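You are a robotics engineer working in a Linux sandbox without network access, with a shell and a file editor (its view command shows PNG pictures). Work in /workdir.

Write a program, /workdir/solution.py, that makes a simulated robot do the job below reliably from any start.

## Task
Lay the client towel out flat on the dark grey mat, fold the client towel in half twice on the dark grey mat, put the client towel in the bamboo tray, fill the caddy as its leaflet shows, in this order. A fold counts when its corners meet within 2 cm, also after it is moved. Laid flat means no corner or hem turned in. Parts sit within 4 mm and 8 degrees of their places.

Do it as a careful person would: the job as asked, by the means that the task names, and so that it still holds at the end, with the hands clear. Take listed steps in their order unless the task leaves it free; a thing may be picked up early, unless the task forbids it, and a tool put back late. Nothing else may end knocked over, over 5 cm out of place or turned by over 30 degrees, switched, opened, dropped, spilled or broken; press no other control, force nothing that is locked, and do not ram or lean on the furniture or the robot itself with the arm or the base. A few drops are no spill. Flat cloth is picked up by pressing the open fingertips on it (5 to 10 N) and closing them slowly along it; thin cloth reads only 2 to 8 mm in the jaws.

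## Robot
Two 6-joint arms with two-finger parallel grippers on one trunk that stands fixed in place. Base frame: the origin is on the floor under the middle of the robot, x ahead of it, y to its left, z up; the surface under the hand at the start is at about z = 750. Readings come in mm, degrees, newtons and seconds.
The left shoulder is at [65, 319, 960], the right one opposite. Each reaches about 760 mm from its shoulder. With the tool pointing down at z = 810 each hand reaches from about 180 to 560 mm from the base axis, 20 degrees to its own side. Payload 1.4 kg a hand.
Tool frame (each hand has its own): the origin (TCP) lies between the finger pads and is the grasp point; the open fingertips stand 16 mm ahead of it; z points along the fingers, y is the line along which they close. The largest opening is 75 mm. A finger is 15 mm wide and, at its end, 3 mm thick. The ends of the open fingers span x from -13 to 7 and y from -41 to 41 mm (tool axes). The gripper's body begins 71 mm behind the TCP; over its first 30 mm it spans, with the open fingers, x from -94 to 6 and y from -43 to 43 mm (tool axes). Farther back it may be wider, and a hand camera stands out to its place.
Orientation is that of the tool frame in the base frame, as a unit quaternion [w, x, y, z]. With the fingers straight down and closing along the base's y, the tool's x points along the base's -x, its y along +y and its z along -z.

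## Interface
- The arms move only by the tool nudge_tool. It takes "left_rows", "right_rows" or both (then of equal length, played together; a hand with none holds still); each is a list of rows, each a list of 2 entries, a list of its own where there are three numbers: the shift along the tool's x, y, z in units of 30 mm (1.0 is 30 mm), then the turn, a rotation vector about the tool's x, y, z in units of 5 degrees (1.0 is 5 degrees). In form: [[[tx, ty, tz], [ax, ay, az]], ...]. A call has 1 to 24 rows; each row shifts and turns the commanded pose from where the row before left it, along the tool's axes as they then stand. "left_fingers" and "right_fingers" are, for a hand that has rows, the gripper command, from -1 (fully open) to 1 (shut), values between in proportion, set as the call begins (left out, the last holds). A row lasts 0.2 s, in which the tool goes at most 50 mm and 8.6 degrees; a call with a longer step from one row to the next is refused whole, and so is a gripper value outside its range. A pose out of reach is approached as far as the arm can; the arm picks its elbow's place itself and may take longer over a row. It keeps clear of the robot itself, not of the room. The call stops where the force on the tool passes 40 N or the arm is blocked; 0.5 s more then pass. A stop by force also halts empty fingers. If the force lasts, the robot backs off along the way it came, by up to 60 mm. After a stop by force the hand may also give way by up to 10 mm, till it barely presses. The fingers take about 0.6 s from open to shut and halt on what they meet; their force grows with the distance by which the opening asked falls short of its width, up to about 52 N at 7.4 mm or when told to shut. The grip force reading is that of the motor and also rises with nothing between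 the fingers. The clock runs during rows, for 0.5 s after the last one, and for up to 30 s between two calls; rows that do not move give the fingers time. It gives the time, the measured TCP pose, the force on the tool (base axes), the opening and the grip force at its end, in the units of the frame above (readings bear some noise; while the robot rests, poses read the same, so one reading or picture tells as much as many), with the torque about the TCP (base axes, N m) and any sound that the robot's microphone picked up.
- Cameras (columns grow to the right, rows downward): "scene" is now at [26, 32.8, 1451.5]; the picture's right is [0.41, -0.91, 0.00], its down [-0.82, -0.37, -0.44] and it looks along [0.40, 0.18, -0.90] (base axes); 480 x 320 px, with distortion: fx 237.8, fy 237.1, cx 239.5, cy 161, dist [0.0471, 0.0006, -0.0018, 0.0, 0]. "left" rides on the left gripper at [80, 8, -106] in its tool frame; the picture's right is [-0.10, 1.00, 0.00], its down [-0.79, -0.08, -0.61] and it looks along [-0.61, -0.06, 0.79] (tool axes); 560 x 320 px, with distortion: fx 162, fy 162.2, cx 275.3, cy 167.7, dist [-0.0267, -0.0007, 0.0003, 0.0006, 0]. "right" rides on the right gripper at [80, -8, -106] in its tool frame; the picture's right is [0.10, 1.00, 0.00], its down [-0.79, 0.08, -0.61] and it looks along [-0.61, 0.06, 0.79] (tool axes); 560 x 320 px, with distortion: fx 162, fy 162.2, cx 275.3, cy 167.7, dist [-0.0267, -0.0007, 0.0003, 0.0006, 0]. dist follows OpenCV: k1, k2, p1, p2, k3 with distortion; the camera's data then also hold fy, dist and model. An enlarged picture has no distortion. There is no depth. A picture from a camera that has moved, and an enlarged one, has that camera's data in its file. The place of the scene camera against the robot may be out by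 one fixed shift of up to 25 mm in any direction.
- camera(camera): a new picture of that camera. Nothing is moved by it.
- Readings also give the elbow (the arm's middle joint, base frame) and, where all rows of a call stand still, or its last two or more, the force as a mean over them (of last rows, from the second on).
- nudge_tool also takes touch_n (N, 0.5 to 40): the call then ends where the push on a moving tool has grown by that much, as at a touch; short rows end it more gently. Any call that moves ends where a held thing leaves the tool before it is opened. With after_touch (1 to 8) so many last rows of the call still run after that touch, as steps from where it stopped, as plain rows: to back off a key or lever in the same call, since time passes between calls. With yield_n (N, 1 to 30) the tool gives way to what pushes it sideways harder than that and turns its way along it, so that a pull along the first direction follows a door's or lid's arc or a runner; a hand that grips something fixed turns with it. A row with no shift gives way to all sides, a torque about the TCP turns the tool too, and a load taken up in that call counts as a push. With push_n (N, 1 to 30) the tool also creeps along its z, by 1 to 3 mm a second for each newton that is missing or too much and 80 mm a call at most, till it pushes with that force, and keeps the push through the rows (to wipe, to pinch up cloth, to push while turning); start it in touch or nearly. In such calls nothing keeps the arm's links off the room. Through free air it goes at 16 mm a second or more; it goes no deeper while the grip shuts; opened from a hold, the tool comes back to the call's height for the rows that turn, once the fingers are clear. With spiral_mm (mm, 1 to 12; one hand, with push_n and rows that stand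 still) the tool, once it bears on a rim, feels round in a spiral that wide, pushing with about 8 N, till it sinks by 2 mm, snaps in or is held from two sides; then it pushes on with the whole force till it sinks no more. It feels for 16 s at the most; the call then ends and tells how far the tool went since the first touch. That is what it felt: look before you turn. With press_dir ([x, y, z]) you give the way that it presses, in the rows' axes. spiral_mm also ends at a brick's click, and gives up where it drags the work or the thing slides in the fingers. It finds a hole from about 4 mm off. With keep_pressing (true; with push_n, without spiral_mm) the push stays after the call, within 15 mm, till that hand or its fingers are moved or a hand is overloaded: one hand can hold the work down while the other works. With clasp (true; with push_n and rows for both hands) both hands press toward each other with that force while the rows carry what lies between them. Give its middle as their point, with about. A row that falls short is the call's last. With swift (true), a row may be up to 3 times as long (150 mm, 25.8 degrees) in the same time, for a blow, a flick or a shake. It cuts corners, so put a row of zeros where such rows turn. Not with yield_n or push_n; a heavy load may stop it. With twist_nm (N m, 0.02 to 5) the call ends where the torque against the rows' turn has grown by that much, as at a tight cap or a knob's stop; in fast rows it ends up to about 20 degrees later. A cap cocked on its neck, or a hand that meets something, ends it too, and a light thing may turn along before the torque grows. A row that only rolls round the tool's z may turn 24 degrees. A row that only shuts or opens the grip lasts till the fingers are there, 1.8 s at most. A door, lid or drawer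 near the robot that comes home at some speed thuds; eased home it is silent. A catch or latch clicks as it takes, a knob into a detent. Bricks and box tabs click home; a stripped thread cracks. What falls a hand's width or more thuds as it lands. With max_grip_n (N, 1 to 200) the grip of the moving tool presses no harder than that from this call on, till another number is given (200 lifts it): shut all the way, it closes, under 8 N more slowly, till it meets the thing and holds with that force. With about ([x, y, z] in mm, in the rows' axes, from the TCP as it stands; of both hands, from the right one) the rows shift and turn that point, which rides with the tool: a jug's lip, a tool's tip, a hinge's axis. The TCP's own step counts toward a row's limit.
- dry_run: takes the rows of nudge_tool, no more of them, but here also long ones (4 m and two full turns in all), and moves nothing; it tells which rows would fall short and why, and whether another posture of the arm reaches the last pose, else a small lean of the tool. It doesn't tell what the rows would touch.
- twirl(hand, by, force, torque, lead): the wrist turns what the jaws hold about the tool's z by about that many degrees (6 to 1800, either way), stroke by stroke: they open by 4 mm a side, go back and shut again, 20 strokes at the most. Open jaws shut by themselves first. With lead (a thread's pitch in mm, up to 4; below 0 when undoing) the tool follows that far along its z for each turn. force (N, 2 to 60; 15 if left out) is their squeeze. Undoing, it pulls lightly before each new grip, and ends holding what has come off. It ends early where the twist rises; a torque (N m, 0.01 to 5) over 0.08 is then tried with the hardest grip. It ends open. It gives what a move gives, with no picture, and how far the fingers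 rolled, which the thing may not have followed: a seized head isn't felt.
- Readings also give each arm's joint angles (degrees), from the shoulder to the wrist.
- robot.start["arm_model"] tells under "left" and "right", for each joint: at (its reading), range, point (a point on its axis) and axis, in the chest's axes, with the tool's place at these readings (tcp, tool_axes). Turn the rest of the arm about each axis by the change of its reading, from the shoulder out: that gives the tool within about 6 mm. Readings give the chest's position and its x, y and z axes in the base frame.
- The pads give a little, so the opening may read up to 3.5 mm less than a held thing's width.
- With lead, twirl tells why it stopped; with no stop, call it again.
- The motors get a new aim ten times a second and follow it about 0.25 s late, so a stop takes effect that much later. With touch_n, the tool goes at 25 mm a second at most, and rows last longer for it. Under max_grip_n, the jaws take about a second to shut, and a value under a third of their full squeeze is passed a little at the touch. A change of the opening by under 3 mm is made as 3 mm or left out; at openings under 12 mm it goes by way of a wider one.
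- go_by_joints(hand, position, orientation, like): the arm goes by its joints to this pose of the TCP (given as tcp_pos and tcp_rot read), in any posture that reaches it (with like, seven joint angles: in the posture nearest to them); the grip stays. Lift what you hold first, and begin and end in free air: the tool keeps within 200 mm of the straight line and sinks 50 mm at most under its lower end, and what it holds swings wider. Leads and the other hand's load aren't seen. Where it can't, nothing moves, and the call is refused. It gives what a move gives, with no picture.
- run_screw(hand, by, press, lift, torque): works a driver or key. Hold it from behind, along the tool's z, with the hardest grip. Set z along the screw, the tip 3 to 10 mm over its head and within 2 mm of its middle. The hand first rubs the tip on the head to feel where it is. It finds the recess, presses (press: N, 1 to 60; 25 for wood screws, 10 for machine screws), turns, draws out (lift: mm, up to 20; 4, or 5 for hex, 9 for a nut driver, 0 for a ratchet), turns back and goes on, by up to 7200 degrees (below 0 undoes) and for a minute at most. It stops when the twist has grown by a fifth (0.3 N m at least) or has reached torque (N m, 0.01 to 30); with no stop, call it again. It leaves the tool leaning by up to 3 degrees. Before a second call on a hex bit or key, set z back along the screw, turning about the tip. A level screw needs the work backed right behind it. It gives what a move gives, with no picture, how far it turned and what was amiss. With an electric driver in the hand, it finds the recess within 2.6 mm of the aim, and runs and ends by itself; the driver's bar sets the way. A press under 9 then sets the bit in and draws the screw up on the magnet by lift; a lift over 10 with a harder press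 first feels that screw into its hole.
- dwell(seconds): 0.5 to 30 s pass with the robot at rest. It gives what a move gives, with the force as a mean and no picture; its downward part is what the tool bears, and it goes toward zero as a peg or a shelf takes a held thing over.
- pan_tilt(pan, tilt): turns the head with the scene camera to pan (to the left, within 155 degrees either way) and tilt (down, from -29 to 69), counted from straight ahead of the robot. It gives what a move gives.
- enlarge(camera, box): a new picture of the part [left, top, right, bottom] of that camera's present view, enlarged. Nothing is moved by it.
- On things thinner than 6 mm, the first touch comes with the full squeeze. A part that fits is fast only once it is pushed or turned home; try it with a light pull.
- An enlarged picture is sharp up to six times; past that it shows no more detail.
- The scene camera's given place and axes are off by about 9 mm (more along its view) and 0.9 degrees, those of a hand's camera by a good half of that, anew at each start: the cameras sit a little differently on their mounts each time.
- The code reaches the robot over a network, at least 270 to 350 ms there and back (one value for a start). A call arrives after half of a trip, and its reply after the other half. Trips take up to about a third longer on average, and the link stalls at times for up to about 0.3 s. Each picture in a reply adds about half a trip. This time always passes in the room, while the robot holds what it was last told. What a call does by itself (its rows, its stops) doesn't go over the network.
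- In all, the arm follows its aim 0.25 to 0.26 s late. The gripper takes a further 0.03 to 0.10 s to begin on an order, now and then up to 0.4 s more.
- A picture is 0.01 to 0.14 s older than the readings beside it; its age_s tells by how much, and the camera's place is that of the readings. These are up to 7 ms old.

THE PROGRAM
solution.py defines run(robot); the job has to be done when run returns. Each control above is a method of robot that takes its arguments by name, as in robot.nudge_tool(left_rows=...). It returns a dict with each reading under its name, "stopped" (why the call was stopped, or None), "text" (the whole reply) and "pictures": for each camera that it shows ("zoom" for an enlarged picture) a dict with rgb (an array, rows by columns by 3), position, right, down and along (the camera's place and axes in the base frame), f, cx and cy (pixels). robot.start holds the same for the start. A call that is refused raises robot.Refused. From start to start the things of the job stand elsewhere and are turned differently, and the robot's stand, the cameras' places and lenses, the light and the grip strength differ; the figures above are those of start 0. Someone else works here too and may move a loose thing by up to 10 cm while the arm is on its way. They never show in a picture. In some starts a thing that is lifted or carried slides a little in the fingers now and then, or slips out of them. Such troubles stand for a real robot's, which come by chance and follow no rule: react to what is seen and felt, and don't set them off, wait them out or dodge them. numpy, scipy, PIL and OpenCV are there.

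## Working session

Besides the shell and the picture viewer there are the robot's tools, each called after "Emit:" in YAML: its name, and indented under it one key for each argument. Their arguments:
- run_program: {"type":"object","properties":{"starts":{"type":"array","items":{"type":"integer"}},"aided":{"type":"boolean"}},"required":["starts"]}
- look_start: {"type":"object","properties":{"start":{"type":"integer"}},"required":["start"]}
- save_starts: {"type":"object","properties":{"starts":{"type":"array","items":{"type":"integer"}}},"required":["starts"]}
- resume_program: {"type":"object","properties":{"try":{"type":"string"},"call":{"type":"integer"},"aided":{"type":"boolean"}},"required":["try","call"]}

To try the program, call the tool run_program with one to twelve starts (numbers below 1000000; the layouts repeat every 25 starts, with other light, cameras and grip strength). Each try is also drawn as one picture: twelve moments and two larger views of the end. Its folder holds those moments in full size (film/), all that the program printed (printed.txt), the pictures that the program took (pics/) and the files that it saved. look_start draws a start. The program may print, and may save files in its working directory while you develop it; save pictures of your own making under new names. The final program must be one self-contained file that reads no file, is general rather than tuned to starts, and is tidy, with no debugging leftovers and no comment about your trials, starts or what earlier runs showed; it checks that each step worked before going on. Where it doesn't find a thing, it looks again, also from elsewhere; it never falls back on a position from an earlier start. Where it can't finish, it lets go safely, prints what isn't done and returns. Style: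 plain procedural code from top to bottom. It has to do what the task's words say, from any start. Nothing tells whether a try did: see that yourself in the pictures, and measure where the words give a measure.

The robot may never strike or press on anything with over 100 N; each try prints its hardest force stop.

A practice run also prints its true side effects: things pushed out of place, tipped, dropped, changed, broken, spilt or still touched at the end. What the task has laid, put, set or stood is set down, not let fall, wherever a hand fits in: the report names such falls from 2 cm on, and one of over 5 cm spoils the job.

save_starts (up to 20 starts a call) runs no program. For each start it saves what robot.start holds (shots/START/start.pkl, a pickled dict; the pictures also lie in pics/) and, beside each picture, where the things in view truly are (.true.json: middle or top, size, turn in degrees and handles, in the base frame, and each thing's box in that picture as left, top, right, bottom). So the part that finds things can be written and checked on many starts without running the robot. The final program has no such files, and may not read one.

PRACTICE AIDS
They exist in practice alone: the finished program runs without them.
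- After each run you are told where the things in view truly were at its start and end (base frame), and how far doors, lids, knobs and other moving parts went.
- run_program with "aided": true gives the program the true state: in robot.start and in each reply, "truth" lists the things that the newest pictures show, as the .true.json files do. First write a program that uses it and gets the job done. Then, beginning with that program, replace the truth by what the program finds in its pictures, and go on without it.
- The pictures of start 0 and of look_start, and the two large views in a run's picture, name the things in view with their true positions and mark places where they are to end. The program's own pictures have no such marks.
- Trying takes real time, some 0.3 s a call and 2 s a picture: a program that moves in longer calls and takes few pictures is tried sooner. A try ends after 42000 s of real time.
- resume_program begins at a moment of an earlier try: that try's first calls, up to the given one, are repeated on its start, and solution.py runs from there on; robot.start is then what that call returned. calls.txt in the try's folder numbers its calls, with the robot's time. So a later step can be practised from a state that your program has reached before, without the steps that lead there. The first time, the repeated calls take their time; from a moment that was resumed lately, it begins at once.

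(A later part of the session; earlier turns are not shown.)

```bash
cd /workdir && wc -l src/*.py dev/*.py && cat src/p5_towel.py
```

```text
   199 src/p1_core.py
   346 src/p2_vision.py
   282 src/p3_motion.py
    55 src/p4_grip.py
   442 src/p5_towel.py
   222 src/p6_sight.py
   304 src/p7_parts.py
    23 src/p9_main.py
     8 dev/batch1.py
    41 dev/c1.py
     7 dev/c1b.py
    13 dev/c2.py
    21 dev/c3.py
    79 dev/cad0.py
    28 dev/cal1.py
    34 dev/cal2.py
    22 dev/cal3.py
    22 dev/cal4.py
     8 dev/cal5.py
    30 dev/cal6.py
    25 dev/cal7.py
    26 dev/d1.py
    29 dev/e1.py
    10 dev/e10.py
    16 dev/e11.py
    14 dev/e12.py
    16 dev/e2.py
    20 dev/e3.py
    26 dev/e4.py
    28 dev/e5.py
    21 dev/e6.py
     6 dev/e7.py
    24 dev/e8.py
    16 dev/e9.py
    16 dev/ed.py
   119 dev/f1.py
    26 dev/g1.py
    60 dev/g2.py
    18 dev/geo.py
    13 dev/grid.py
    75 dev/hooks.py
     9 dev/lay.py
   106 dev/lib0.py
    12 dev/mont.py
     7 dev/montage.py
    62 dev/off.py
    21 dev/plan_all.py
    10 dev/r.py
    15 dev/r1.py
    22 dev/r_.py
     6 dev/sv.py
    10 dev/t1.py
     7 dev/t10.py
     4 dev/t11.py
    22 dev/t2.py
    15 dev/t3.py
    25 dev/t4.py
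     8 dev/t5.py
     6 dev/t6.py
    12 dev/t7.py
    15 dev/t8.py
    20 dev/t9.py
    65 dev/x1.py
    60 dev/x2.py
    37 dev/x3.py
    70 dev/x4.py
     7 dev/x5.py
     7 dev/x6.py
    16 dev/x7.py
     7 dev/x8.py
    42 dev/x9.py
  3515 total

# ---------------------------------------------------------------- the towel

TOWEL_SIZE = np.array([288.0, 392.0])
INSET = 20.0  # how far inside a corner the cloth is pinched
FLAP = 29.0  # how far from an edge a ridge is pinched up


def towel_outline(view, z):
    """The towel's outline at a height, anticlockwise, with a point every mm."""
    origin = np.array([120, -520])
    ground = at_height(np.stack(np.meshgrid(np.arange(600), np.arange(1200), indexing="ij"), -1) + origin, z)
    mask = has_colour(sample(view["image"], project(view, ground)), "towel").astype(np.uint8)
    mask = biggest_patch(cv2.morphologyEx(mask, cv2.MORPH_OPEN, np.ones((3, 3), np.uint8)))
    if mask.sum() < 5000:
        raise Failed("the towel is not in sight")
    rough = max(cv2.findContours(mask.astype(np.uint8), cv2.RETR_EXTERNAL, cv2.CHAIN_APPROX_NONE)[0], key=len)
    rough = gaussian_filter1d(rough[:, 0, ::-1] + origin + 0.0, 1.5, axis=0, mode="wrap")
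    rough = rough if cv2.contourArea(rough.astype(np.float32), True) > 0 else rough[::-1]
    way = np.r_[0, np.cumsum(length(np.diff(rough, axis=0)))]
    return np.stack([np.interp(np.arange(way[-1]), way, values) for values in rough.T], 1)


def find_tips(outline):
    """The outline's pointed places, each with its angle and the heading from there into the cloth."""
    before, after = (heading((np.roll(outline, shift_by, 0) - outline).T) for shift_by in (35, -35))
    angles = (before - after) % 360
    return [{"at": outline[k], "angle": angles[k], "inward": after[k] + angles[k] / 2}
            for k in np.flatnonzero((angles < 135) & (angles == minimum_filter1d(angles, 61, mode="wrap")))]


def see_towel(tag="", z=TABLE_Z + 4, camera="scene"):
    view = look(camera)
    view = zoom(view, at_height(towel_outline(view, z)[::10, None] + 30 * SQUARE, z))
    outline = towel_outline(view, z)
    towel = {"view": view, "outline": outline, "tips": find_tips(outline),
             "share": cv2.contourArea(outline.astype(np.float32)) / TOWEL_SIZE.prod()}
    tw(tag); note("SEEN", towel["share"], [(t["at"].round().astype(int).tolist(), int(t["angle"])) for t in towel["tips"]]); save(tag, view, true_corners() if DEV["truth"] else None)  # dev
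    return towel


def hem_share(view, a, b):
    """Along how much of the way from a to b a hem shows, on the table or on top of other cloth."""
    across = direction(heading(b - a) + 90)
    strip = np.linspace(a, b, int(length(b - a) / 2))[:, None] + np.arange(-32, 33)[:, None] * across
    colours = np.nan_to_num(sample(view["image"], project(view, at_height(strip, TABLE_Z + 6))))
    shade = np.log(colours[..., 1] + 0.05) + has_colour(colours, "towel")
    edge = np.minimum(abs(np.gradient(gaussian_filter1d(shade, 1.5, axis=0), axis=1)) / 0.025, 1)
    total = np.where(abs(np.arange(-32, 33)) < 10, 0.0, -99)
    for row in edge:
        total = row + np.maximum(total, maximum_filter1d(total, 3) - 0.2)
    return total[23:42].max() / len(edge)


def free_hems(towel):
    """The long hems that show, the fullest and cleanest first: a score, the right and left tips, and whether it is a far hem."""
    found = []
    for a, b in combinations(sorted(towel["tips"], key=lambda tip: length(tip["at"] - [60, -300])), 2):
        share = length(a["at"] - b["at"]) / TOWEL_SIZE[1]
        if 0.84 < share < 1.05:
            oddness = sum(min(max(abs(tip["angle"] - 97) - 7, 0), abs(tip["angle"] - 55)) for tip in (a, b))
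            far = (towel["outline"].mean(0) - a["at"]) @ direction(heading(b["at"] - a["at"]) + 90) > 0
            found.append((hem_share(towel["view"], a["at"], b["at"]) - 3 * max(1 - share, 0) - oddness / 200, a, b, far))
    return sorted(found, key=lambda hem: -hem[0])


def corners_of(outline):
    """The four corners of a towel that lies about square to the robot: near right, far right, far left, near left."""
    angle = (cv2.minAreaRect(outline.astype(np.float32))[2] + 45) % 90 - 45
    return outline[np.argmax(outline @ direction(angle + np.array([-135, -45, 45, 135])), 0)]


def lies_flat(towel):
    """Whether the towel lies across the mat in its full size, with four square corners and straight hems."""
    corners = corners_of(towel["outline"])
    sides = length(np.roll(corners, -1, 0) - corners)
    square = [any(length(tip["at"] - corner) < 10 and 72 < tip["angle"] < 108 for tip in towel["tips"]) for corner in corners]
    dent = max(abs(cv2.pointPolygonTest(corners.astype(np.float32), point, True)) for point in towel["outline"][::3])
    note("FLAT?", corners.ravel(), sides, square, dent, beyond_edge("mat", MAT_SIZE, corners).max())  # dev
    return all(square) and all(sides > np.tile(TOWEL_SIZE, 2) - 18) and dent < 15 and beyond_edge("mat", MAT_SIZE, corners).max() < 8


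def cloth_pose(hand, xy, yaw, freedom):
    """A free pose in reach with the open fingertips on the table at xy, as upright and as near to a wished yaw as can be.

    Gives how far it is from the wish, and the pose."""
    tip, points, out = at_height(xy, TABLE_Z), gripper_points(70), outward(hand, xy)
    solids = obstacles() + [(flat_pose(S["mat"] + [0, 430, 0], TABLE_Z), [400, 200, 96])]  # wherever a part may stand
    yaw = out + wrap(yaw - out)
    error = expected_error(hand, eased(hand, leaning_pose(tip, out, ahead=16)))[0]
    options = [(abs(extra) + 1.5 * abs(pitch) + 0.1 * abs(yaw + extra - out), yaw + extra, pitch)
               for extra in range(-freedom, freedom + 1, 10) for pitch in range(-20, 41, 5) if abs(yaw + extra - out) < 140]
    for cost, angle, pitch in sorted(options):
        T = leaning_pose(tip, angle, pitch * direction(angle), 16)
        if (T[0, 3] - error[0] > 172 + 57 * abs(direction(angle)[1]) and clearance(apply(T, points), solids) > 6
                and all(solve_arm(hand, offset(shifted(T, z * UP), -error))[1] > 6 for z in (-10, 60))):
            return cost, T
    return np.inf, None


def plan_pinch(hand, start, yaw, end, rotation):
    """The poses in which a hand pinches the cloth at start, square to yaw, and lets it go at end after turning by about rotation."""
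    plans = []
    for wish in (yaw, yaw + 180):
        cost, first = cloth_pose(hand, start, wish, 90)
        if first is not None:
            more, last = cloth_pose(hand, end, yaw_and_lean(hand, first)[0] + rotation, 180)
            plans.append((cost + 0.7 * more, first, last))
    cost, first, last = min(plans, key=lambda plan: plan[0], default=(np.inf, None, None))
    if cost == np.inf:
        raise Failed("the %s hand has no room at the towel" % hand)
    return first, last


def pinch(hand, T, width=70, thickness=5, push=7):
    """Press the open fingertips on the cloth and close them along it. Gives where they came down."""
    travel(hand, shifted(T, 90 * UP), width=75)
    locate_hand(look(hand))
    move({hand: shifted(T, (17 + thickness) * UP)}, width=width, soft=True)
    settle([hand], 2)
    move({hand: shifted(T, -12 * UP)}, step=4, touch_n=push - 1)
    a = difference(T, hand_pose(hand))[:3]  # dev
    down = (-T[2, :3]).tolist()
    shift([hand], 0, hold=3, push_n=push, press_dir=down, keep_pressing=True)
    spot = fingertips(hand)[:2]
    b = difference(T, hand_pose(hand))[:3]  # dev
    shift([hand], 0, hold=7, width=0, push_n=push, press_dir=down, max_grip_n=200)
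    note("pinch", hand, T[:3, 3], yaw_and_lean(hand, T), a, b, "shut", difference(T, hand_pose(hand))[:3], "w", opening(hand))  # dev
    return spot


def holds_cloth(hand):
    return 0.8 < opening(hand) < 25


def check_hold(hands):
    for hand in hands:
        if not holds_cloth(hand):
            raise Failed("the %s hand has no hold on the towel" % hand)


def inside(tip):
    return tip["at"] + INSET * direction(tip["inward"])


def fingertips(hand):
    return apply(hand_pose(hand), [0, 0, 16])


def aloft(hand, xy, height, yaw, lean=(0, 0)):
    """A pose in reach with the fingertips at a height over the table."""
    return eased(hand, leaning_pose(at_height(xy, TABLE_Z + height), outward(hand, xy) + wrap(yaw - outward(hand, xy)), lean, 16))


def let_go(hands, width):
    shift(hands, 0, hold=2, width=width)
    shift(hands, 50 * UP, step=15)


def smooth_down(hands, width):
    """Set the pinched cloth down and stroke the fingertips lightly apart on it, which takes the ridge out."""
    for hand in hands:
        shift([hand], -25 * UP, step=4, touch_n=5)
        for gap in (None, 0.35 * width, 0.7 * width, width):
            shift([hand], 0, hold=2, width=gap, push_n=5, press_dir=(-S["goal"][hand][2, :3]).tolist())
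            note("  smooth", hand, fingertips(hand), S["reply"][hand + "_ft_force"])  # dev
    shift(hands, 50 * UP, step=15)


def lay_out(lasts, stations, rises=((0, 0.75), (0, 1.1), (1 / 3, 1.13), (2 / 3, 1.13), (1, 1.07))):
    """Lift the towel till it hangs from the hands and draw it down through stations: distances beyond their last poses, and heights.

    The rises are shares of the way to the first station and of its height."""
    hands, (run_in, depth) = list(lasts), stations[0]
    first, last = ({hand: yaw_and_lean(hand, poses[hand]) for hand in hands} for poses in (S["goal"], lasts))
    starts, ends = (np.array([apply(poses[hand], [0, 0, 16])[:2] for hand in hands]) for poses in (S["goal"], lasts))
    was, along = starts[-1] - starts[0], ends[-1] - ends[0]
    before = np.r_[starts.mean(0), length(was), heading(along) + wrap(heading(was) - heading(along))]
    after = np.r_[ends.mean(0) + [1.04 * run_in, 0], length(along), heading(along)]
    paths = {hand: [raised(hand, S["goal"][hand], TABLE_Z + 70)] for hand in hands}
    for share, height in rises:
        x, y, span, angle = before + share * (after - before)
        for hand, sign in zip(hands, (-1, 1)):
            yaw, *lean = first[hand] + share * (last[hand] - first[hand])
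            paths[hand].append(aloft(hand, [x, y] + sign * span / 2 * direction(angle), height * depth, yaw, lean))
    note("apart", [int(arms_apart(dict(zip(hands, P)))) for P in zip(*paths.values())])  # dev
    move(paths, step=20, hold=6)
    v = look("scene"); tw("sheet"); save("sheet", v)  # dev
    check_hold(hands)
    move({hand: [aloft(hand, end + [ahead, 0], height, last[hand][0], last[hand][1:]) for ahead, height in stations]
          for hand, end in zip(hands, ends)}, step=18, soft=True)
    settle(hands, 3, 2)


def work_edge():
    """The right end of the room that it takes to spread the towel."""
    return min(-50, S["mat"][1] - 290)


def across_mat(x, inset, span):
    """Where the right and the left hand hold the towel when it lies across the mat, clear of the caddy."""
    y = S["mat"][1] - MAT_SIZE[1] / 2
    y = np.clip(box_around("caddy", 0)[:, 1].min() - TOWEL_SIZE[1] - 15, y + 5, y + 20)
    return np.array([[0, 0], [0, span]]) + [S["mat"][0] + x, y + inset]


def spread_by_diagonal(towel, attempt):
    """Hang the towel from one corner, take the lowest corner too and lay it down as a triangle, where a whole hem lies free."""
    middle, y, way = towel["outline"].mean(0), work_edge(), direction(60)
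    tips = [tip for tip in towel["tips"] if cloth_pose("left", inside(tip), tip["inward"], 180)[1] is not None]
    if not tips:
        raise Failed("no corner of the towel is in reach")
    tips.sort(key=lambda tip: tip["angle"] - length(tip["at"] - middle) - tip["at"] @ [.5, .15])
    tip = tips[attempt // 2 % len(tips)]
    first, left = plan_pinch("left", inside(tip), tip["inward"], (S["stand"] + 270, y + 455), -85 - tip["inward"])
    pinch("left", first)
    check_hold(["left"])
    yaw, foot = yaw_and_lean("left", first)[0], np.array([305, y + 30])
    over = np.clip(middle + [60, 0], [330, 0], [480, S["mat"][1]])
    trailing = np.clip(yaw_and_lean("left", left)[0] - 30, -110, 65)
    move({"left": [raised("left", S["goal"]["left"], TABLE_Z + 80), aloft("left", over, 300, yaw), aloft("left", over, 510, yaw)]}, step=25)
    check_hold(["left"])
    move({"left": aloft("left", foot, 510, trailing)}, step=15, hold=5)
    move({"left": [aloft("left", foot + far * way, height, trailing) for far, height in ((0, 460), (220, 300), (390, 220))]}, step=20, hold=2)
    check_hold(["left"])
    tip = min(see_towel("tail")["tips"], key=lambda tip: tip["at"] @ way)
    first, right = plan_pinch("right", inside(tip), tip["inward"], (S["stand"] + 300, y + 10), 95 - tip["inward"])
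    pinch("right", first)
    check_hold(["right"])
    lay_out({"right": right, "left": left}, [(240, 230), (195, 200), (60, 50), (20, 24), (0, 16)])
    smooth_down(list(SIDE), 70)


def spread_by_corners(right, left):
    """Take the towel by the two ends of a long hem and lay it out across the mat."""
    hem = inside(left) - inside(right)
    ends = across_mat(-130, 0.7 * INSET, min(length(hem) + 15, TOWEL_SIZE[1] - 1.6 * INSET))
    plans = {hand: plan_pinch(hand, inside(tip), tip["inward"], end, wrap(90 - heading(hem)))
             for hand, tip, end in zip(("right", "left"), (right, left), ends)}
    for hand, (first, _) in plans.items():
        pinch(hand, first)
        check_hold([hand])
    lay_out({hand: last for hand, (_, last) in plans.items()}, [(305, 290), (255, 260), (60, 50), (20, 24), (0, 16)])
    smooth_down(list(SIDE), 70)


def edge_point(outline, near, inward):
    """Where the towel begins on the line that runs through a point at its edge with the heading inward."""
    local = (outline - near) @ direction(inward + np.array([0, 90]))
    return near + np.clip(local[abs(local[:, 1]) < 6, 0].min(initial=12), -12, 12) * direction(inward)


def ridge_poses(outline, right, left, yaws):
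    """The poses in which the hands pinch up a ridge along an edge, next to its corners; None if one has no room.

    Their yaws count from the edge's heading."""
    along, poses = heading(left - right), {}
    inward = along + 90 * np.sign((outline.mean(0) - right) @ direction(along + 90))
    for hand, corner, yaw in zip(("right", "left"), (right, left), yaws):
        edge = edge_point(outline, corner - 23 * SIDE[hand] * direction(along), inward)
        poses[hand] = cloth_pose(hand, edge + FLAP * direction(inward), along + yaw, 0)[1]
    return None if any(T is None for T in poses.values()) else poses


def pinch_ridge(hand, T, layers=1):
    spot = pinch(hand, T, DEV.get("width", 46), 5 * layers)
    if opening(hand) < 2.3:
        raise Failed("the %s hand pinched up no ridge" % hand)
    return spot


def spread_by_hem(poses, far):
    """Lay the towel out anew, the same way up, by a ridge along its far or near hem. That leaves the corners smooth."""
    right, left = (pinch_ridge(hand, T) for hand, T in poses.items())
    sign = 1 if far else -1
    ends = across_mat(27 + 122 * sign, 23, max(length(left - right), 342))
    lay_out({hand: aloft(hand, end, 0, -90 * SIDE[hand]) for hand, end in zip(poses, ends)},
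            [(-sign * back, height) for back, height in ((285, 283), (228, 250), (60, 58), (0, 28), (0, 16))])
    hv("hem", "left")  # dev
    smooth_down(list(SIDE), 46)


def put_towel_down(trouble):
    """After a mishap: lay down on the mat what the hands still hold of the towel."""
    hands = [hand for hand in SIDE if holds_cloth(hand) and fingertips(hand)[2] > TABLE_Z + 40]
    if hands:
        height = min(fingertips(hand)[2] for hand in hands) - TABLE_Z
        rows = {"right": work_edge() + 130, "left": work_edge() + 330}
        move({hand: [aloft(hand, (x, rows[hand]), z, 20) for x, z in ((400, min(height, 350)), (280, 25))] for hand in hands}, step=16)
    back_off(trouble)


def spread_towel():
    """Lay the towel out flat on the mat. Gives it as it is seen there."""
    hem_tries, mishaps, held_far = 0, 0, False
    for _ in range(16):
        park()
        towel = see_towel("state")
        if lies_flat(towel):
            return towel
        hems = free_hems(towel) if towel["share"] > (0.7 if hem_tries else 0.35) and hem_tries < 4 else []
        note("hems", [(round(s, 2), a["at"].round(), b["at"].round()) for s, a, b, _ in hems[:3]])  # dev
        hem_tries = hem_tries + 1 if hems and hems[0][0] > 0.3 else 0
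        try:
            if not hem_tries:
                held_far = False
                spread_by_diagonal(towel, mishaps)
                continue
            _, right, left, far = max(hems, key=lambda hem: hem[0] + 0.3 * (hem[3] != held_far))
            poses = ridge_poses(towel["outline"], right["at"], left["at"], (0, 180)) if towel["share"] > 0.7 else None
            held_far = bool(poses and far)
            if poses:
                spread_by_hem(poses, far)
            else:
                spread_by_corners(right, left)
        except Failed as trouble:
            hem_tries, mishaps = 2 * hem_tries, mishaps + 1
            put_towel_down(trouble)
    raise Failed("the towel does not lie flat")


def far_corner(hand, height):
    """The towel's far corner on a hand's side, as that hand sees it lying on the mat."""
    outline = see_towel("mid" + hand, TABLE_Z + height, hand)["outline"]
    return outline[np.argmax(outline @ [1, 0.7 * SIDE[hand]])]


def fold_in_half(towel, layers):
    """Lift the towel by its right edge, lay one half down towards the robot and the other half back on top of it."""
    near, far = corners_of(towel["outline"])[:2]
    half, poses = TOWEL_SIZE[-layers] / 2, ridge_poses(towel["outline"], near, far, (0, -10))
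    if not poses:
        raise Failed("the hands have no room at the towel's edge")
    spots = {"right": pinch_ridge("right", poses["right"], layers)}
    yaw, *lean = yaw_and_lean("right", poses["right"])
    move({"right": [shifted(S["goal"]["right"], 12 * UP),  # it leans out of the left hand's way
                    aloft("right", spots["right"], 18, yaw - 10, lean + 50 * direction(yaw + 90))]}, step=12)
    note("apart", arms_apart({"right": S["goal"]["right"], "left": poses["left"]}))  # dev
    spots["left"] = pinch_ridge("left", poses["left"], layers)
    hv("pp", "left", "right")  # dev
    seats = {hand: (spot - (near + far) / 2) @ unit(far - near) for hand, spot in spots.items()}
    leans, y = {"right": (0, 35), "left": (0, -5)}, max(S["mat"][1] - 205, 85) - seats["right"]
    lay_out({hand: aloft(hand, (S["mat"][0] - 120, y + seat), 0, 90, leans[hand]) for hand, seat in seats.items()},
            [(half + 83, 2 * half - 2), (half - 9, 2 * half - 48), (0, 0.7 * half)], ((0.3, 0.4), (0.65, 0.65), (1, 0.85), (1, 1.06)))
    right, left = far_corner("right", 5 * layers), far_corner("left", 5 * layers)
    note("ENDS", seats, right, left); gaps("mid")  # dev
    axes = direction(heading(left - right) + np.array([0, 90]))
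    arc = [(half - (half - 25) * ahead, (half - 25) * up) for ahead, up in ((0.19, 0.83), (0.61, 0.62), (0.92, 0.35))] + [(22, 22)]
    move({hand: [aloft(hand, (left + right) / 2 + axes @ [seat + SIDE[hand], back], height + 8 * (layers - 1), 90, leans[hand])
                 for back, height in arc] for hand, seat in seats.items()}, step=13, soft=True)
    settle(list(poses), 2)
    check_hold(poses)
    hv("laid", *spots); gaps("laid")  # dev
    let_go(list(poses), 50)


def slide_tray(place):
    """Take the tray by one of its long rims, and slide and turn it to a place. It turns most where it is farthest right."""
    def grip(at, z, inward=0):
        return leaning_pose(apply(flat_pose(at, z), [0, 3 + inward - TRAY_SIZE[1] / 2, 0]), at[2], ahead=16)

    S["regions"].pop("tray", None)
    for _ in range(5):
        travel("right", grip(S["tray"], TABLE_Z + 160, 70), width=75)
        find_again(look("right"), "tray")
        if length((S["tray"] - place) * [1, 1, 2]) < 15:
            return
        move({"right": [grip(S["tray"], TABLE_Z + z) for z in (60, 30)]}, width=32, soft=True)
        settle(["right"], 2)
        move({"right": grip(S["tray"], TABLE_Z - 12)}, step=4, touch_n=6)
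        z = fingertips("right")[2] + 3
        move({"right": grip(S["tray"], z)}, width=0, hold=4, max_grip_n=200)
        note("tray", S["tray"], place, z, opening("right"))  # dev
        if 1 < opening("right") < 15:
            way = place - S["tray"]
            move({"right": [grip(S["tray"] + way * [k, k, k + np.sign(way[1]) * k * (1 - k)], z) for k in np.linspace(0.1, 1, 10)]}, step=14, hold=1)
            S["tray"] = np.array(place)
        let_go(["right"], 30)
    raise Failed("the tray could not be slid")


def make_room():
    """Slide the tray off the mat for the time that the towel is spread, and turn it to take the folded towel lengthwise."""
    S["tray_home"] = S["tray"]
    slide_tray(np.array([S["mat"][0], work_edge() - 50 - TRAY_SIZE[0] / 2, 90]))


def frame_around(outline):
    """The middle, the size (across, along) and the yaw of the towel, where it lies about square to the robot."""
    yaw = (cv2.minAreaRect(outline.astype(np.float32))[2] + 45) % 90 - 45
    axes = direction(yaw + np.array([0, 90]))
    local = outline @ axes
    return axes @ (local.min(0) + local.max(0)) / 2, np.ptp(local, axis=0), yaw


def scoop_pose(xy, height, yaw, lean, width):
    """The tool leaning square to yaw with one finger over the other, the lower fingertip at xy and a height over the table."""
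    T = leaning_pose(at_height(xy, TABLE_Z + height), yaw, lean * direction(yaw + 90), 16)
    return shifted(T, width / 2 * T[:3, 1])


def load_tray(stack):
    """Grip the folded towel by the bulge of its last fold, draw it over the tray's rim and set it down there."""
    middle, size, yaw = frame_around(stack["outline"])
    way = direction(yaw + 90)
    fold = middle - size[1] / 2 * way
    travel("right", scoop_pose(fold - 25 * way, 60, yaw, 55, 55), width=55)
    locate_hand(look("right"))
    move({"right": scoop_pose(fold - 15 * way, 14, yaw, 55, 55)}, soft=True)
    settle(["right"], 2)
    move({"right": scoop_pose(fold - 15 * way, -12, yaw, 55, 55)}, step=4, touch_n=6)
    height = difference(scoop_pose(fold, 0, yaw, 55, 55), hand_pose("right"))[2]
    move({"right": [scoop_pose(fold + depth * way, height, yaw, 55, 55) for depth in (-15, 14)]}, step=5, hold=1)
    for depth, width in ((15, 43), (22, 31), (29, 20), (35, 8)):
        move({"right": scoop_pose(fold + depth * way, height + 1, yaw, 55, width)}, width=width)
    shift(["right"], 0, hold=3, width=0, max_grip_n=200)
    note("scoop", fold, size, yaw, height, "w", opening("right"))  # dev
    check_hold(["right"])
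    end = S["tray"][:2] - [0, 87]
    move({"right": [scoop_pose(fold + 15 * way, 45, yaw, 55, 8), scoop_pose([end[0], fold[1] - 150], 48, 0, 55, 8),
                    scoop_pose(end + [0, 30], 45, 0, 50, 8), scoop_pose(end, 10, 0, 45, 8)]}, step=12, soft=True)
    check_hold(["right"])
    move({"right": scoop_pose(end, 10, 0, 45, 50)}, width=50, hold=1)
    move({"right": [scoop_pose(end - [0, 27], z, 0, 35, 50) for z in (16, 60)]}, step=8)


def shake_out(towel):
    """Lift a badly folded towel by its top layer alone, so that it falls open, and lay it on the mat."""
    middle, corner = towel["outline"].mean(0), corners_of(towel["outline"])[2]
    hand = "right" if corner[1] < 60 else "left"
    for inward, width in ((45, 24), (55, 20), (65, 28), (75, 16), (85, 34)):
        spot = corner + inward * unit(middle - corner)
        pinch(hand, aloft(hand, spot, 0, 0), width, 25, 3)
        shift([hand], 25 * UP, step=8)
        note("shake", width, opening(hand))  # dev
        if 0.8 < opening(hand) < 6:
            break
        let_go([hand], 40)
    y = work_edge() + 170 + 70 * SIDE[hand]
    path = ((spot, 120), (middle, 470), ((340, y - 60), 470), ((360, y), 300), ((400, y + 130), 20))
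    move({hand: [aloft(hand, xy, height, outward(hand, xy)) for xy, height in path]}, step=20)
    let_go([hand], 50)
```

```bash
cd /workdir && cat dev/g1.py dev/batch1.py dev/hooks.py dev/build.sh src/p9_main.py
```

```text
def gaps(tag):
    if not DEV['truth']: return
    act('camera', camera='scene'); C = true_corners()
    if 'order' in DEV:
        C = C[DEV['order']]  # layers 1..4
        note('GAPS', tag, C[0, :2].round(), (C[1] - C[0])[:2].round(), (C[2] - C[3])[:2].round(), (C[3] - C[0])[:2].round(), 'z', C[:, 2] - 750, 'max', max(length((a - b)[:2]) for a in C for b in C).round())
def hv(tag, *hands):
    for h in hands: save(tag + h, zoom(look(h), fingertips(h), least=260))
def close_up(tag, h, c, yaw, z):
    for k, T in enumerate([aloft(h, c + 75 * direction(yaw), z + 40, yaw), aloft(h, c - 10 * direction(yaw), z + 30, yaw, 25 * direction(yaw))]):
        travel(h, T, width=75, z=800 if k else 900); v = look(h); v = zoom(v, at_height(c + 15 * direction(yaw) + 48 * SQUARE, TABLE_Z + z)); save(tag + 'ab'[k], v); note('CLOSE', tag + 'ab'[k], v['id'], c)
def set_order():
    C = true_corners()[:, :2]
    nr, fr, fl, nl = np.argmax(C @ direction(np.array([-135, -45, 45, 135])), 0); DEV['order'] = [fr, fl, nl, nr]
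def cycle(k):
    t = spread_towel(); set_order(); tw('FLAT'); checkpoint('flat%d' % k)
    try:
        fold_in_half(t, 1); park(); t = see_towel('fold1', 755); gaps('fold1'); note('FRAME fold1', *frame_around(t['outline'])); checkpoint('strip%d' % k)
        fold_in_half(t, 2); park(); t = see_towel('fold2', 762); gaps('fold2'); note('FRAME fold2', *frame_around(t['outline'])); checkpoint('stack%d' % k)
        close_up('k2', 'left', corners_of(t['outline'])[2], -100, 15); park()
        load_tray(t); travel('right', tool_pose(at_height(S['tray'], 950), 0)); t = see_towel('tray', 766, 'right'); gaps('tray'); note('FRAME tray', *frame_around(t['outline']), S['tray'])
        close_up('k3', 'right', corners_of(t['outline'])[2], -90, 19)
    except Failed as e:
        put_towel_down(e); park(); t = see_towel('state', 762)
    if S['reply']['time'] < DEV.get('until', 1e9): shake_out(t); return True
def run(robot):
    begin(robot); DEV['stop'] = 1250; DEV['until'] = 800; DEV['limit'] = 8
    try:
        get_bearings(); clear_mat(); make_room(); checkpoint('room')
        for k in range(3):
            if not cycle(k): break
    except Exception:
        note(traceback.format_exc()[-600:])

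# ================================================================ dev hooks
import pickle, time, os, traceback
np.set_printoptions(precision=1, suppress=True, linewidth=200, legacy='1.25')
DEV = dict(calls=0, truth={}, t0=time.time())
def note(*a):
    a = [round(float(x), 2) if isinstance(x, (float, np.floating)) else x for x in a]
    with open('log.txt', 'a') as f: print('%d|%.0fs' % (DEV['calls'], S['reply']['time']), *a, file=f)
    if a and isinstance(a[0], str) and a[0] == 'TROUBLE':
        DEV['troubles'] = DEV.get('troubles', 0) + 1
        if DEV['troubles'] > DEV.get('limit', 5): raise RuntimeError('too many troubles')
def record(control, arguments, reply):
    DEV['calls'] += 1
    if S['reply']['time'] > DEV.get('stop', 1e9): raise RuntimeError('time is up')
    for t in reply.get('truth') or []: DEV['truth'][t['name']] = t
    extra = [l for l in reply['text'].split('\n') if l and not l.startswith(('time', 'left', 'right', 'chest', 'head', 'stopped', 'stops so', 'scene', 'zoom', 'picture'))]
    if control not in ('camera', 'enlarge') and extra: note('TEXT', control, str(extra)[:300])
    if 'out of reach' in reply['text']: note('SHORT', [l[:250] for l in reply['text'].split('\n') if 'out of reach' in l])
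    if reply.get('stopped') and 'as much as was asked' not in reply['stopped']: note('STOP', reply['stopped'][:200])
def keep(view):
    os.makedirs('v', exist_ok=True)
    view['id'] = DEV['calls']
    pickle.dump(dict(view={k: v for k, v in view.items() if k not in ('image', 'bare')}, truth=DEV['truth'], S=small_state()), open('v/%d.pkl' % DEV['calls'], 'wb'))
def small_state():
    s = {k: v for k, v in S.items() if k not in ('robot', 'error_fit')}
    s['reply'] = {k: v for k, v in S['reply'].items() if k != 'pictures'}
    return s
def checkpoint(name):
    act('dwell', seconds=0.5)
    pickle.dump((small_state(), S['error_fit'], DEV), open('cp_%s.pkl' % name, 'wb')); note('CHECKPOINT', name, 'wall', int(time.time() - DEV['t0']))
def restore(robot, name):
    import glob
    best = None
    for f in glob.glob('/workdir/runs/*/cp_%s.pkl' % name):
        s, fit, d = pickle.load(open(f, 'rb'))
        e = sum(np.abs(np.subtract(s['reply'][k], robot.start[k])).sum() for k in ('left_tcp_pos', 'right_tcp_pos', 'time'))
        if best is None or e < best[0]: best = e, s, fit, d, f
    S.update(best[1], robot=robot, error_fit=best[2], reply=robot.start); DEV.update(best[3], t0=time.time()); note('restored', best[4], best[0])
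    if 'stand' not in S: S["stand"] = np.mean([expected_error(hand, tool_pose([280, 200 * side, 800], 0))[0][0] for hand, side in SIDE.items()])
def true_frame():
    return flat_pose(S['mat'], 0) @ np.linalg.inv(flat_pose(DEV['truth']['dark grey mat']['top'][:2] + [0], 0))
def true_corners():
    return apply(true_frame(), DEV['truth']['client towel']['own_corners'])
def tw(tag):
    if 'client towel' in DEV['truth']:
        C = true_corners()
        note('TOWEL', tag, C.round().astype(int).tolist(), 'open', DEV['truth']['client towel']['lies_open'], 'top', DEV['truth']['client towel']['top_z'], 'sides', length((C - np.roll(C, -1, 0))[:, :2]).round())
def save(tag, view, pts=None):
    m = np.ascontiguousarray(view['rgb'][..., ::-1])
    if pts is not None:
        for k, u in enumerate(project(view, at_height(np.reshape(pts, (-1, np.shape(pts)[-1])), 753) if np.shape(pts)[-1] == 2 else np.reshape(pts, (-1, 3)))):
            cv2.circle(m, (int(u[0]), int(u[1])), 2, (0, 0, 255))
    cv2.imwrite('s_%03d_%s.png' % (DEV['calls'], tag), m)
TN = {'base coat': 'base coat bottle', 'cherry polish': 'cherry polish bottle', 'top coat': 'top coat bottle', 'nail prep': 'nail prep bottle', 'brush': 'nail dusting brush', 'hand cream': 'hand cream tube', 'oil': 'small oil bottle'}
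def tp(tag, name, T, score=0):
    m = apply(T, UP * height_of(name) / 2); t = DEV['truth'].get(TN[name])
    note(tag, name, score, m, 'tilt %.1f yaw %.0f' % (np.degrees(np.arccos(min(1, T[2, 2]))), heading(T[:3, 2])), *(['| err', m - apply(true_frame(), t['centre']), t['tilt']] if t else []))
def save_part(tag, view, name, T):
    save(tag, view, apply(T, silhouette(name, apply(np.linalg.inv(T), view["pose"][:3, 3]))[0][::8]))
def result(name):
    t = DEV['truth']
    if t:
        act('camera', camera='left'); c = t['manicure caddy']
        note('RESULT', name, np.array(t[TN[name]]['centre']) - apply(flat_pose(c['centre'][:2] + [S['caddy'][2]], 0), at_height(HOLES[PARTS[name][3]], 0)) - UP * height_of(name) / 2, t[TN[name]]['tilt'], c['centre'])
def true_miss():
    t = DEV['truth']; name = DEV.get('part')
    if not t or not name or S.get('held') is None: return ''
    return '| true %s %s' % (np.array(t[TN[name]]['centre']) - apply(flat_pose(t['manicure caddy']['centre'][:2] + [S['caddy'][2]], HOLE_Z), at_height(HOLES[PARTS[name][3]], 0)) - (hand_pose('left') @ S['held'])[:3, 2] * height_of(name) / 2, t[TN[name]]['tilt'])
def restore_view(robot, run, i):
    d = pickle.load(open('/workdir/runs/%s/v/%d.pkl' % (run, i), 'rb'))
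    S.update(dict(placed=set(), held=None, parts={}, heap=None)); S.update(d['S'], robot=robot, error_fit={}); DEV.update(calls=i, truth=d['truth'])
    for h in SIDE:
        if S['sightings'][h]:
            last = S['sightings'][h]; K = np.block([[wa @ error_covariance(a, b) @ wb.T for b, wb, _ in last] for a, wa, _ in last])
            S['error_fit'][h] = np.linalg.inv(K + np.eye(len(K))), np.concatenate([v for _, _, v in last])
#!/bin/bash
# usage: dev/build.sh experiment.py
cd /workdir; cat src/p*.py dev/hooks.py "$@" > solution.py; python3 -m py_compile solution.py

# ---------------------------------------------------------------- the job

def begin(robot):
    S.clear()
    S.update(robot=robot, reply=robot.start, white={}, scene_fix=np.eye(4), error_fit={}, parts={}, placed=set(), held=None, heap=None)
    for key in ("sightings", "given_mount", "mount", "aim", "goal", "trim", "adrift"):
        S[key] = {}
    for hand in SIDE:
        S["aim"][hand] = S["goal"][hand] = read_pose(hand)
        S["mount"][hand] = S["given_mount"][hand] = np.linalg.inv(read_pose(hand)) @ given_pose(robot.start["pictures"][hand])
        S["sightings"][hand], S["trim"][hand], S["adrift"][hand] = [], np.zeros(6), True


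def get_bearings():
    survey_table()
    y = S["mat"][1]
    calibrate_hand("left", [(300, y + 50, 920, 0, 0), (380, y + 300, 930, 35, 0), (480, y, 900, 0, 15),
                            (380, y + 80, 900, -70, 0), (380, y - 80, 900, 60, 0)])
    park()
    calibrate_hand("right", [(330, -400, 930, 0, 0), (300, -20, 920, 20, 0), (280, 110, 900, 20, 10), (330, 130, 900, 90, 25)])
    S["stand"] = np.mean([expected_error(hand, tool_pose([280, 200 * side, 800], 0))[0][0] for hand, side in SIDE.items()])
    park()
```

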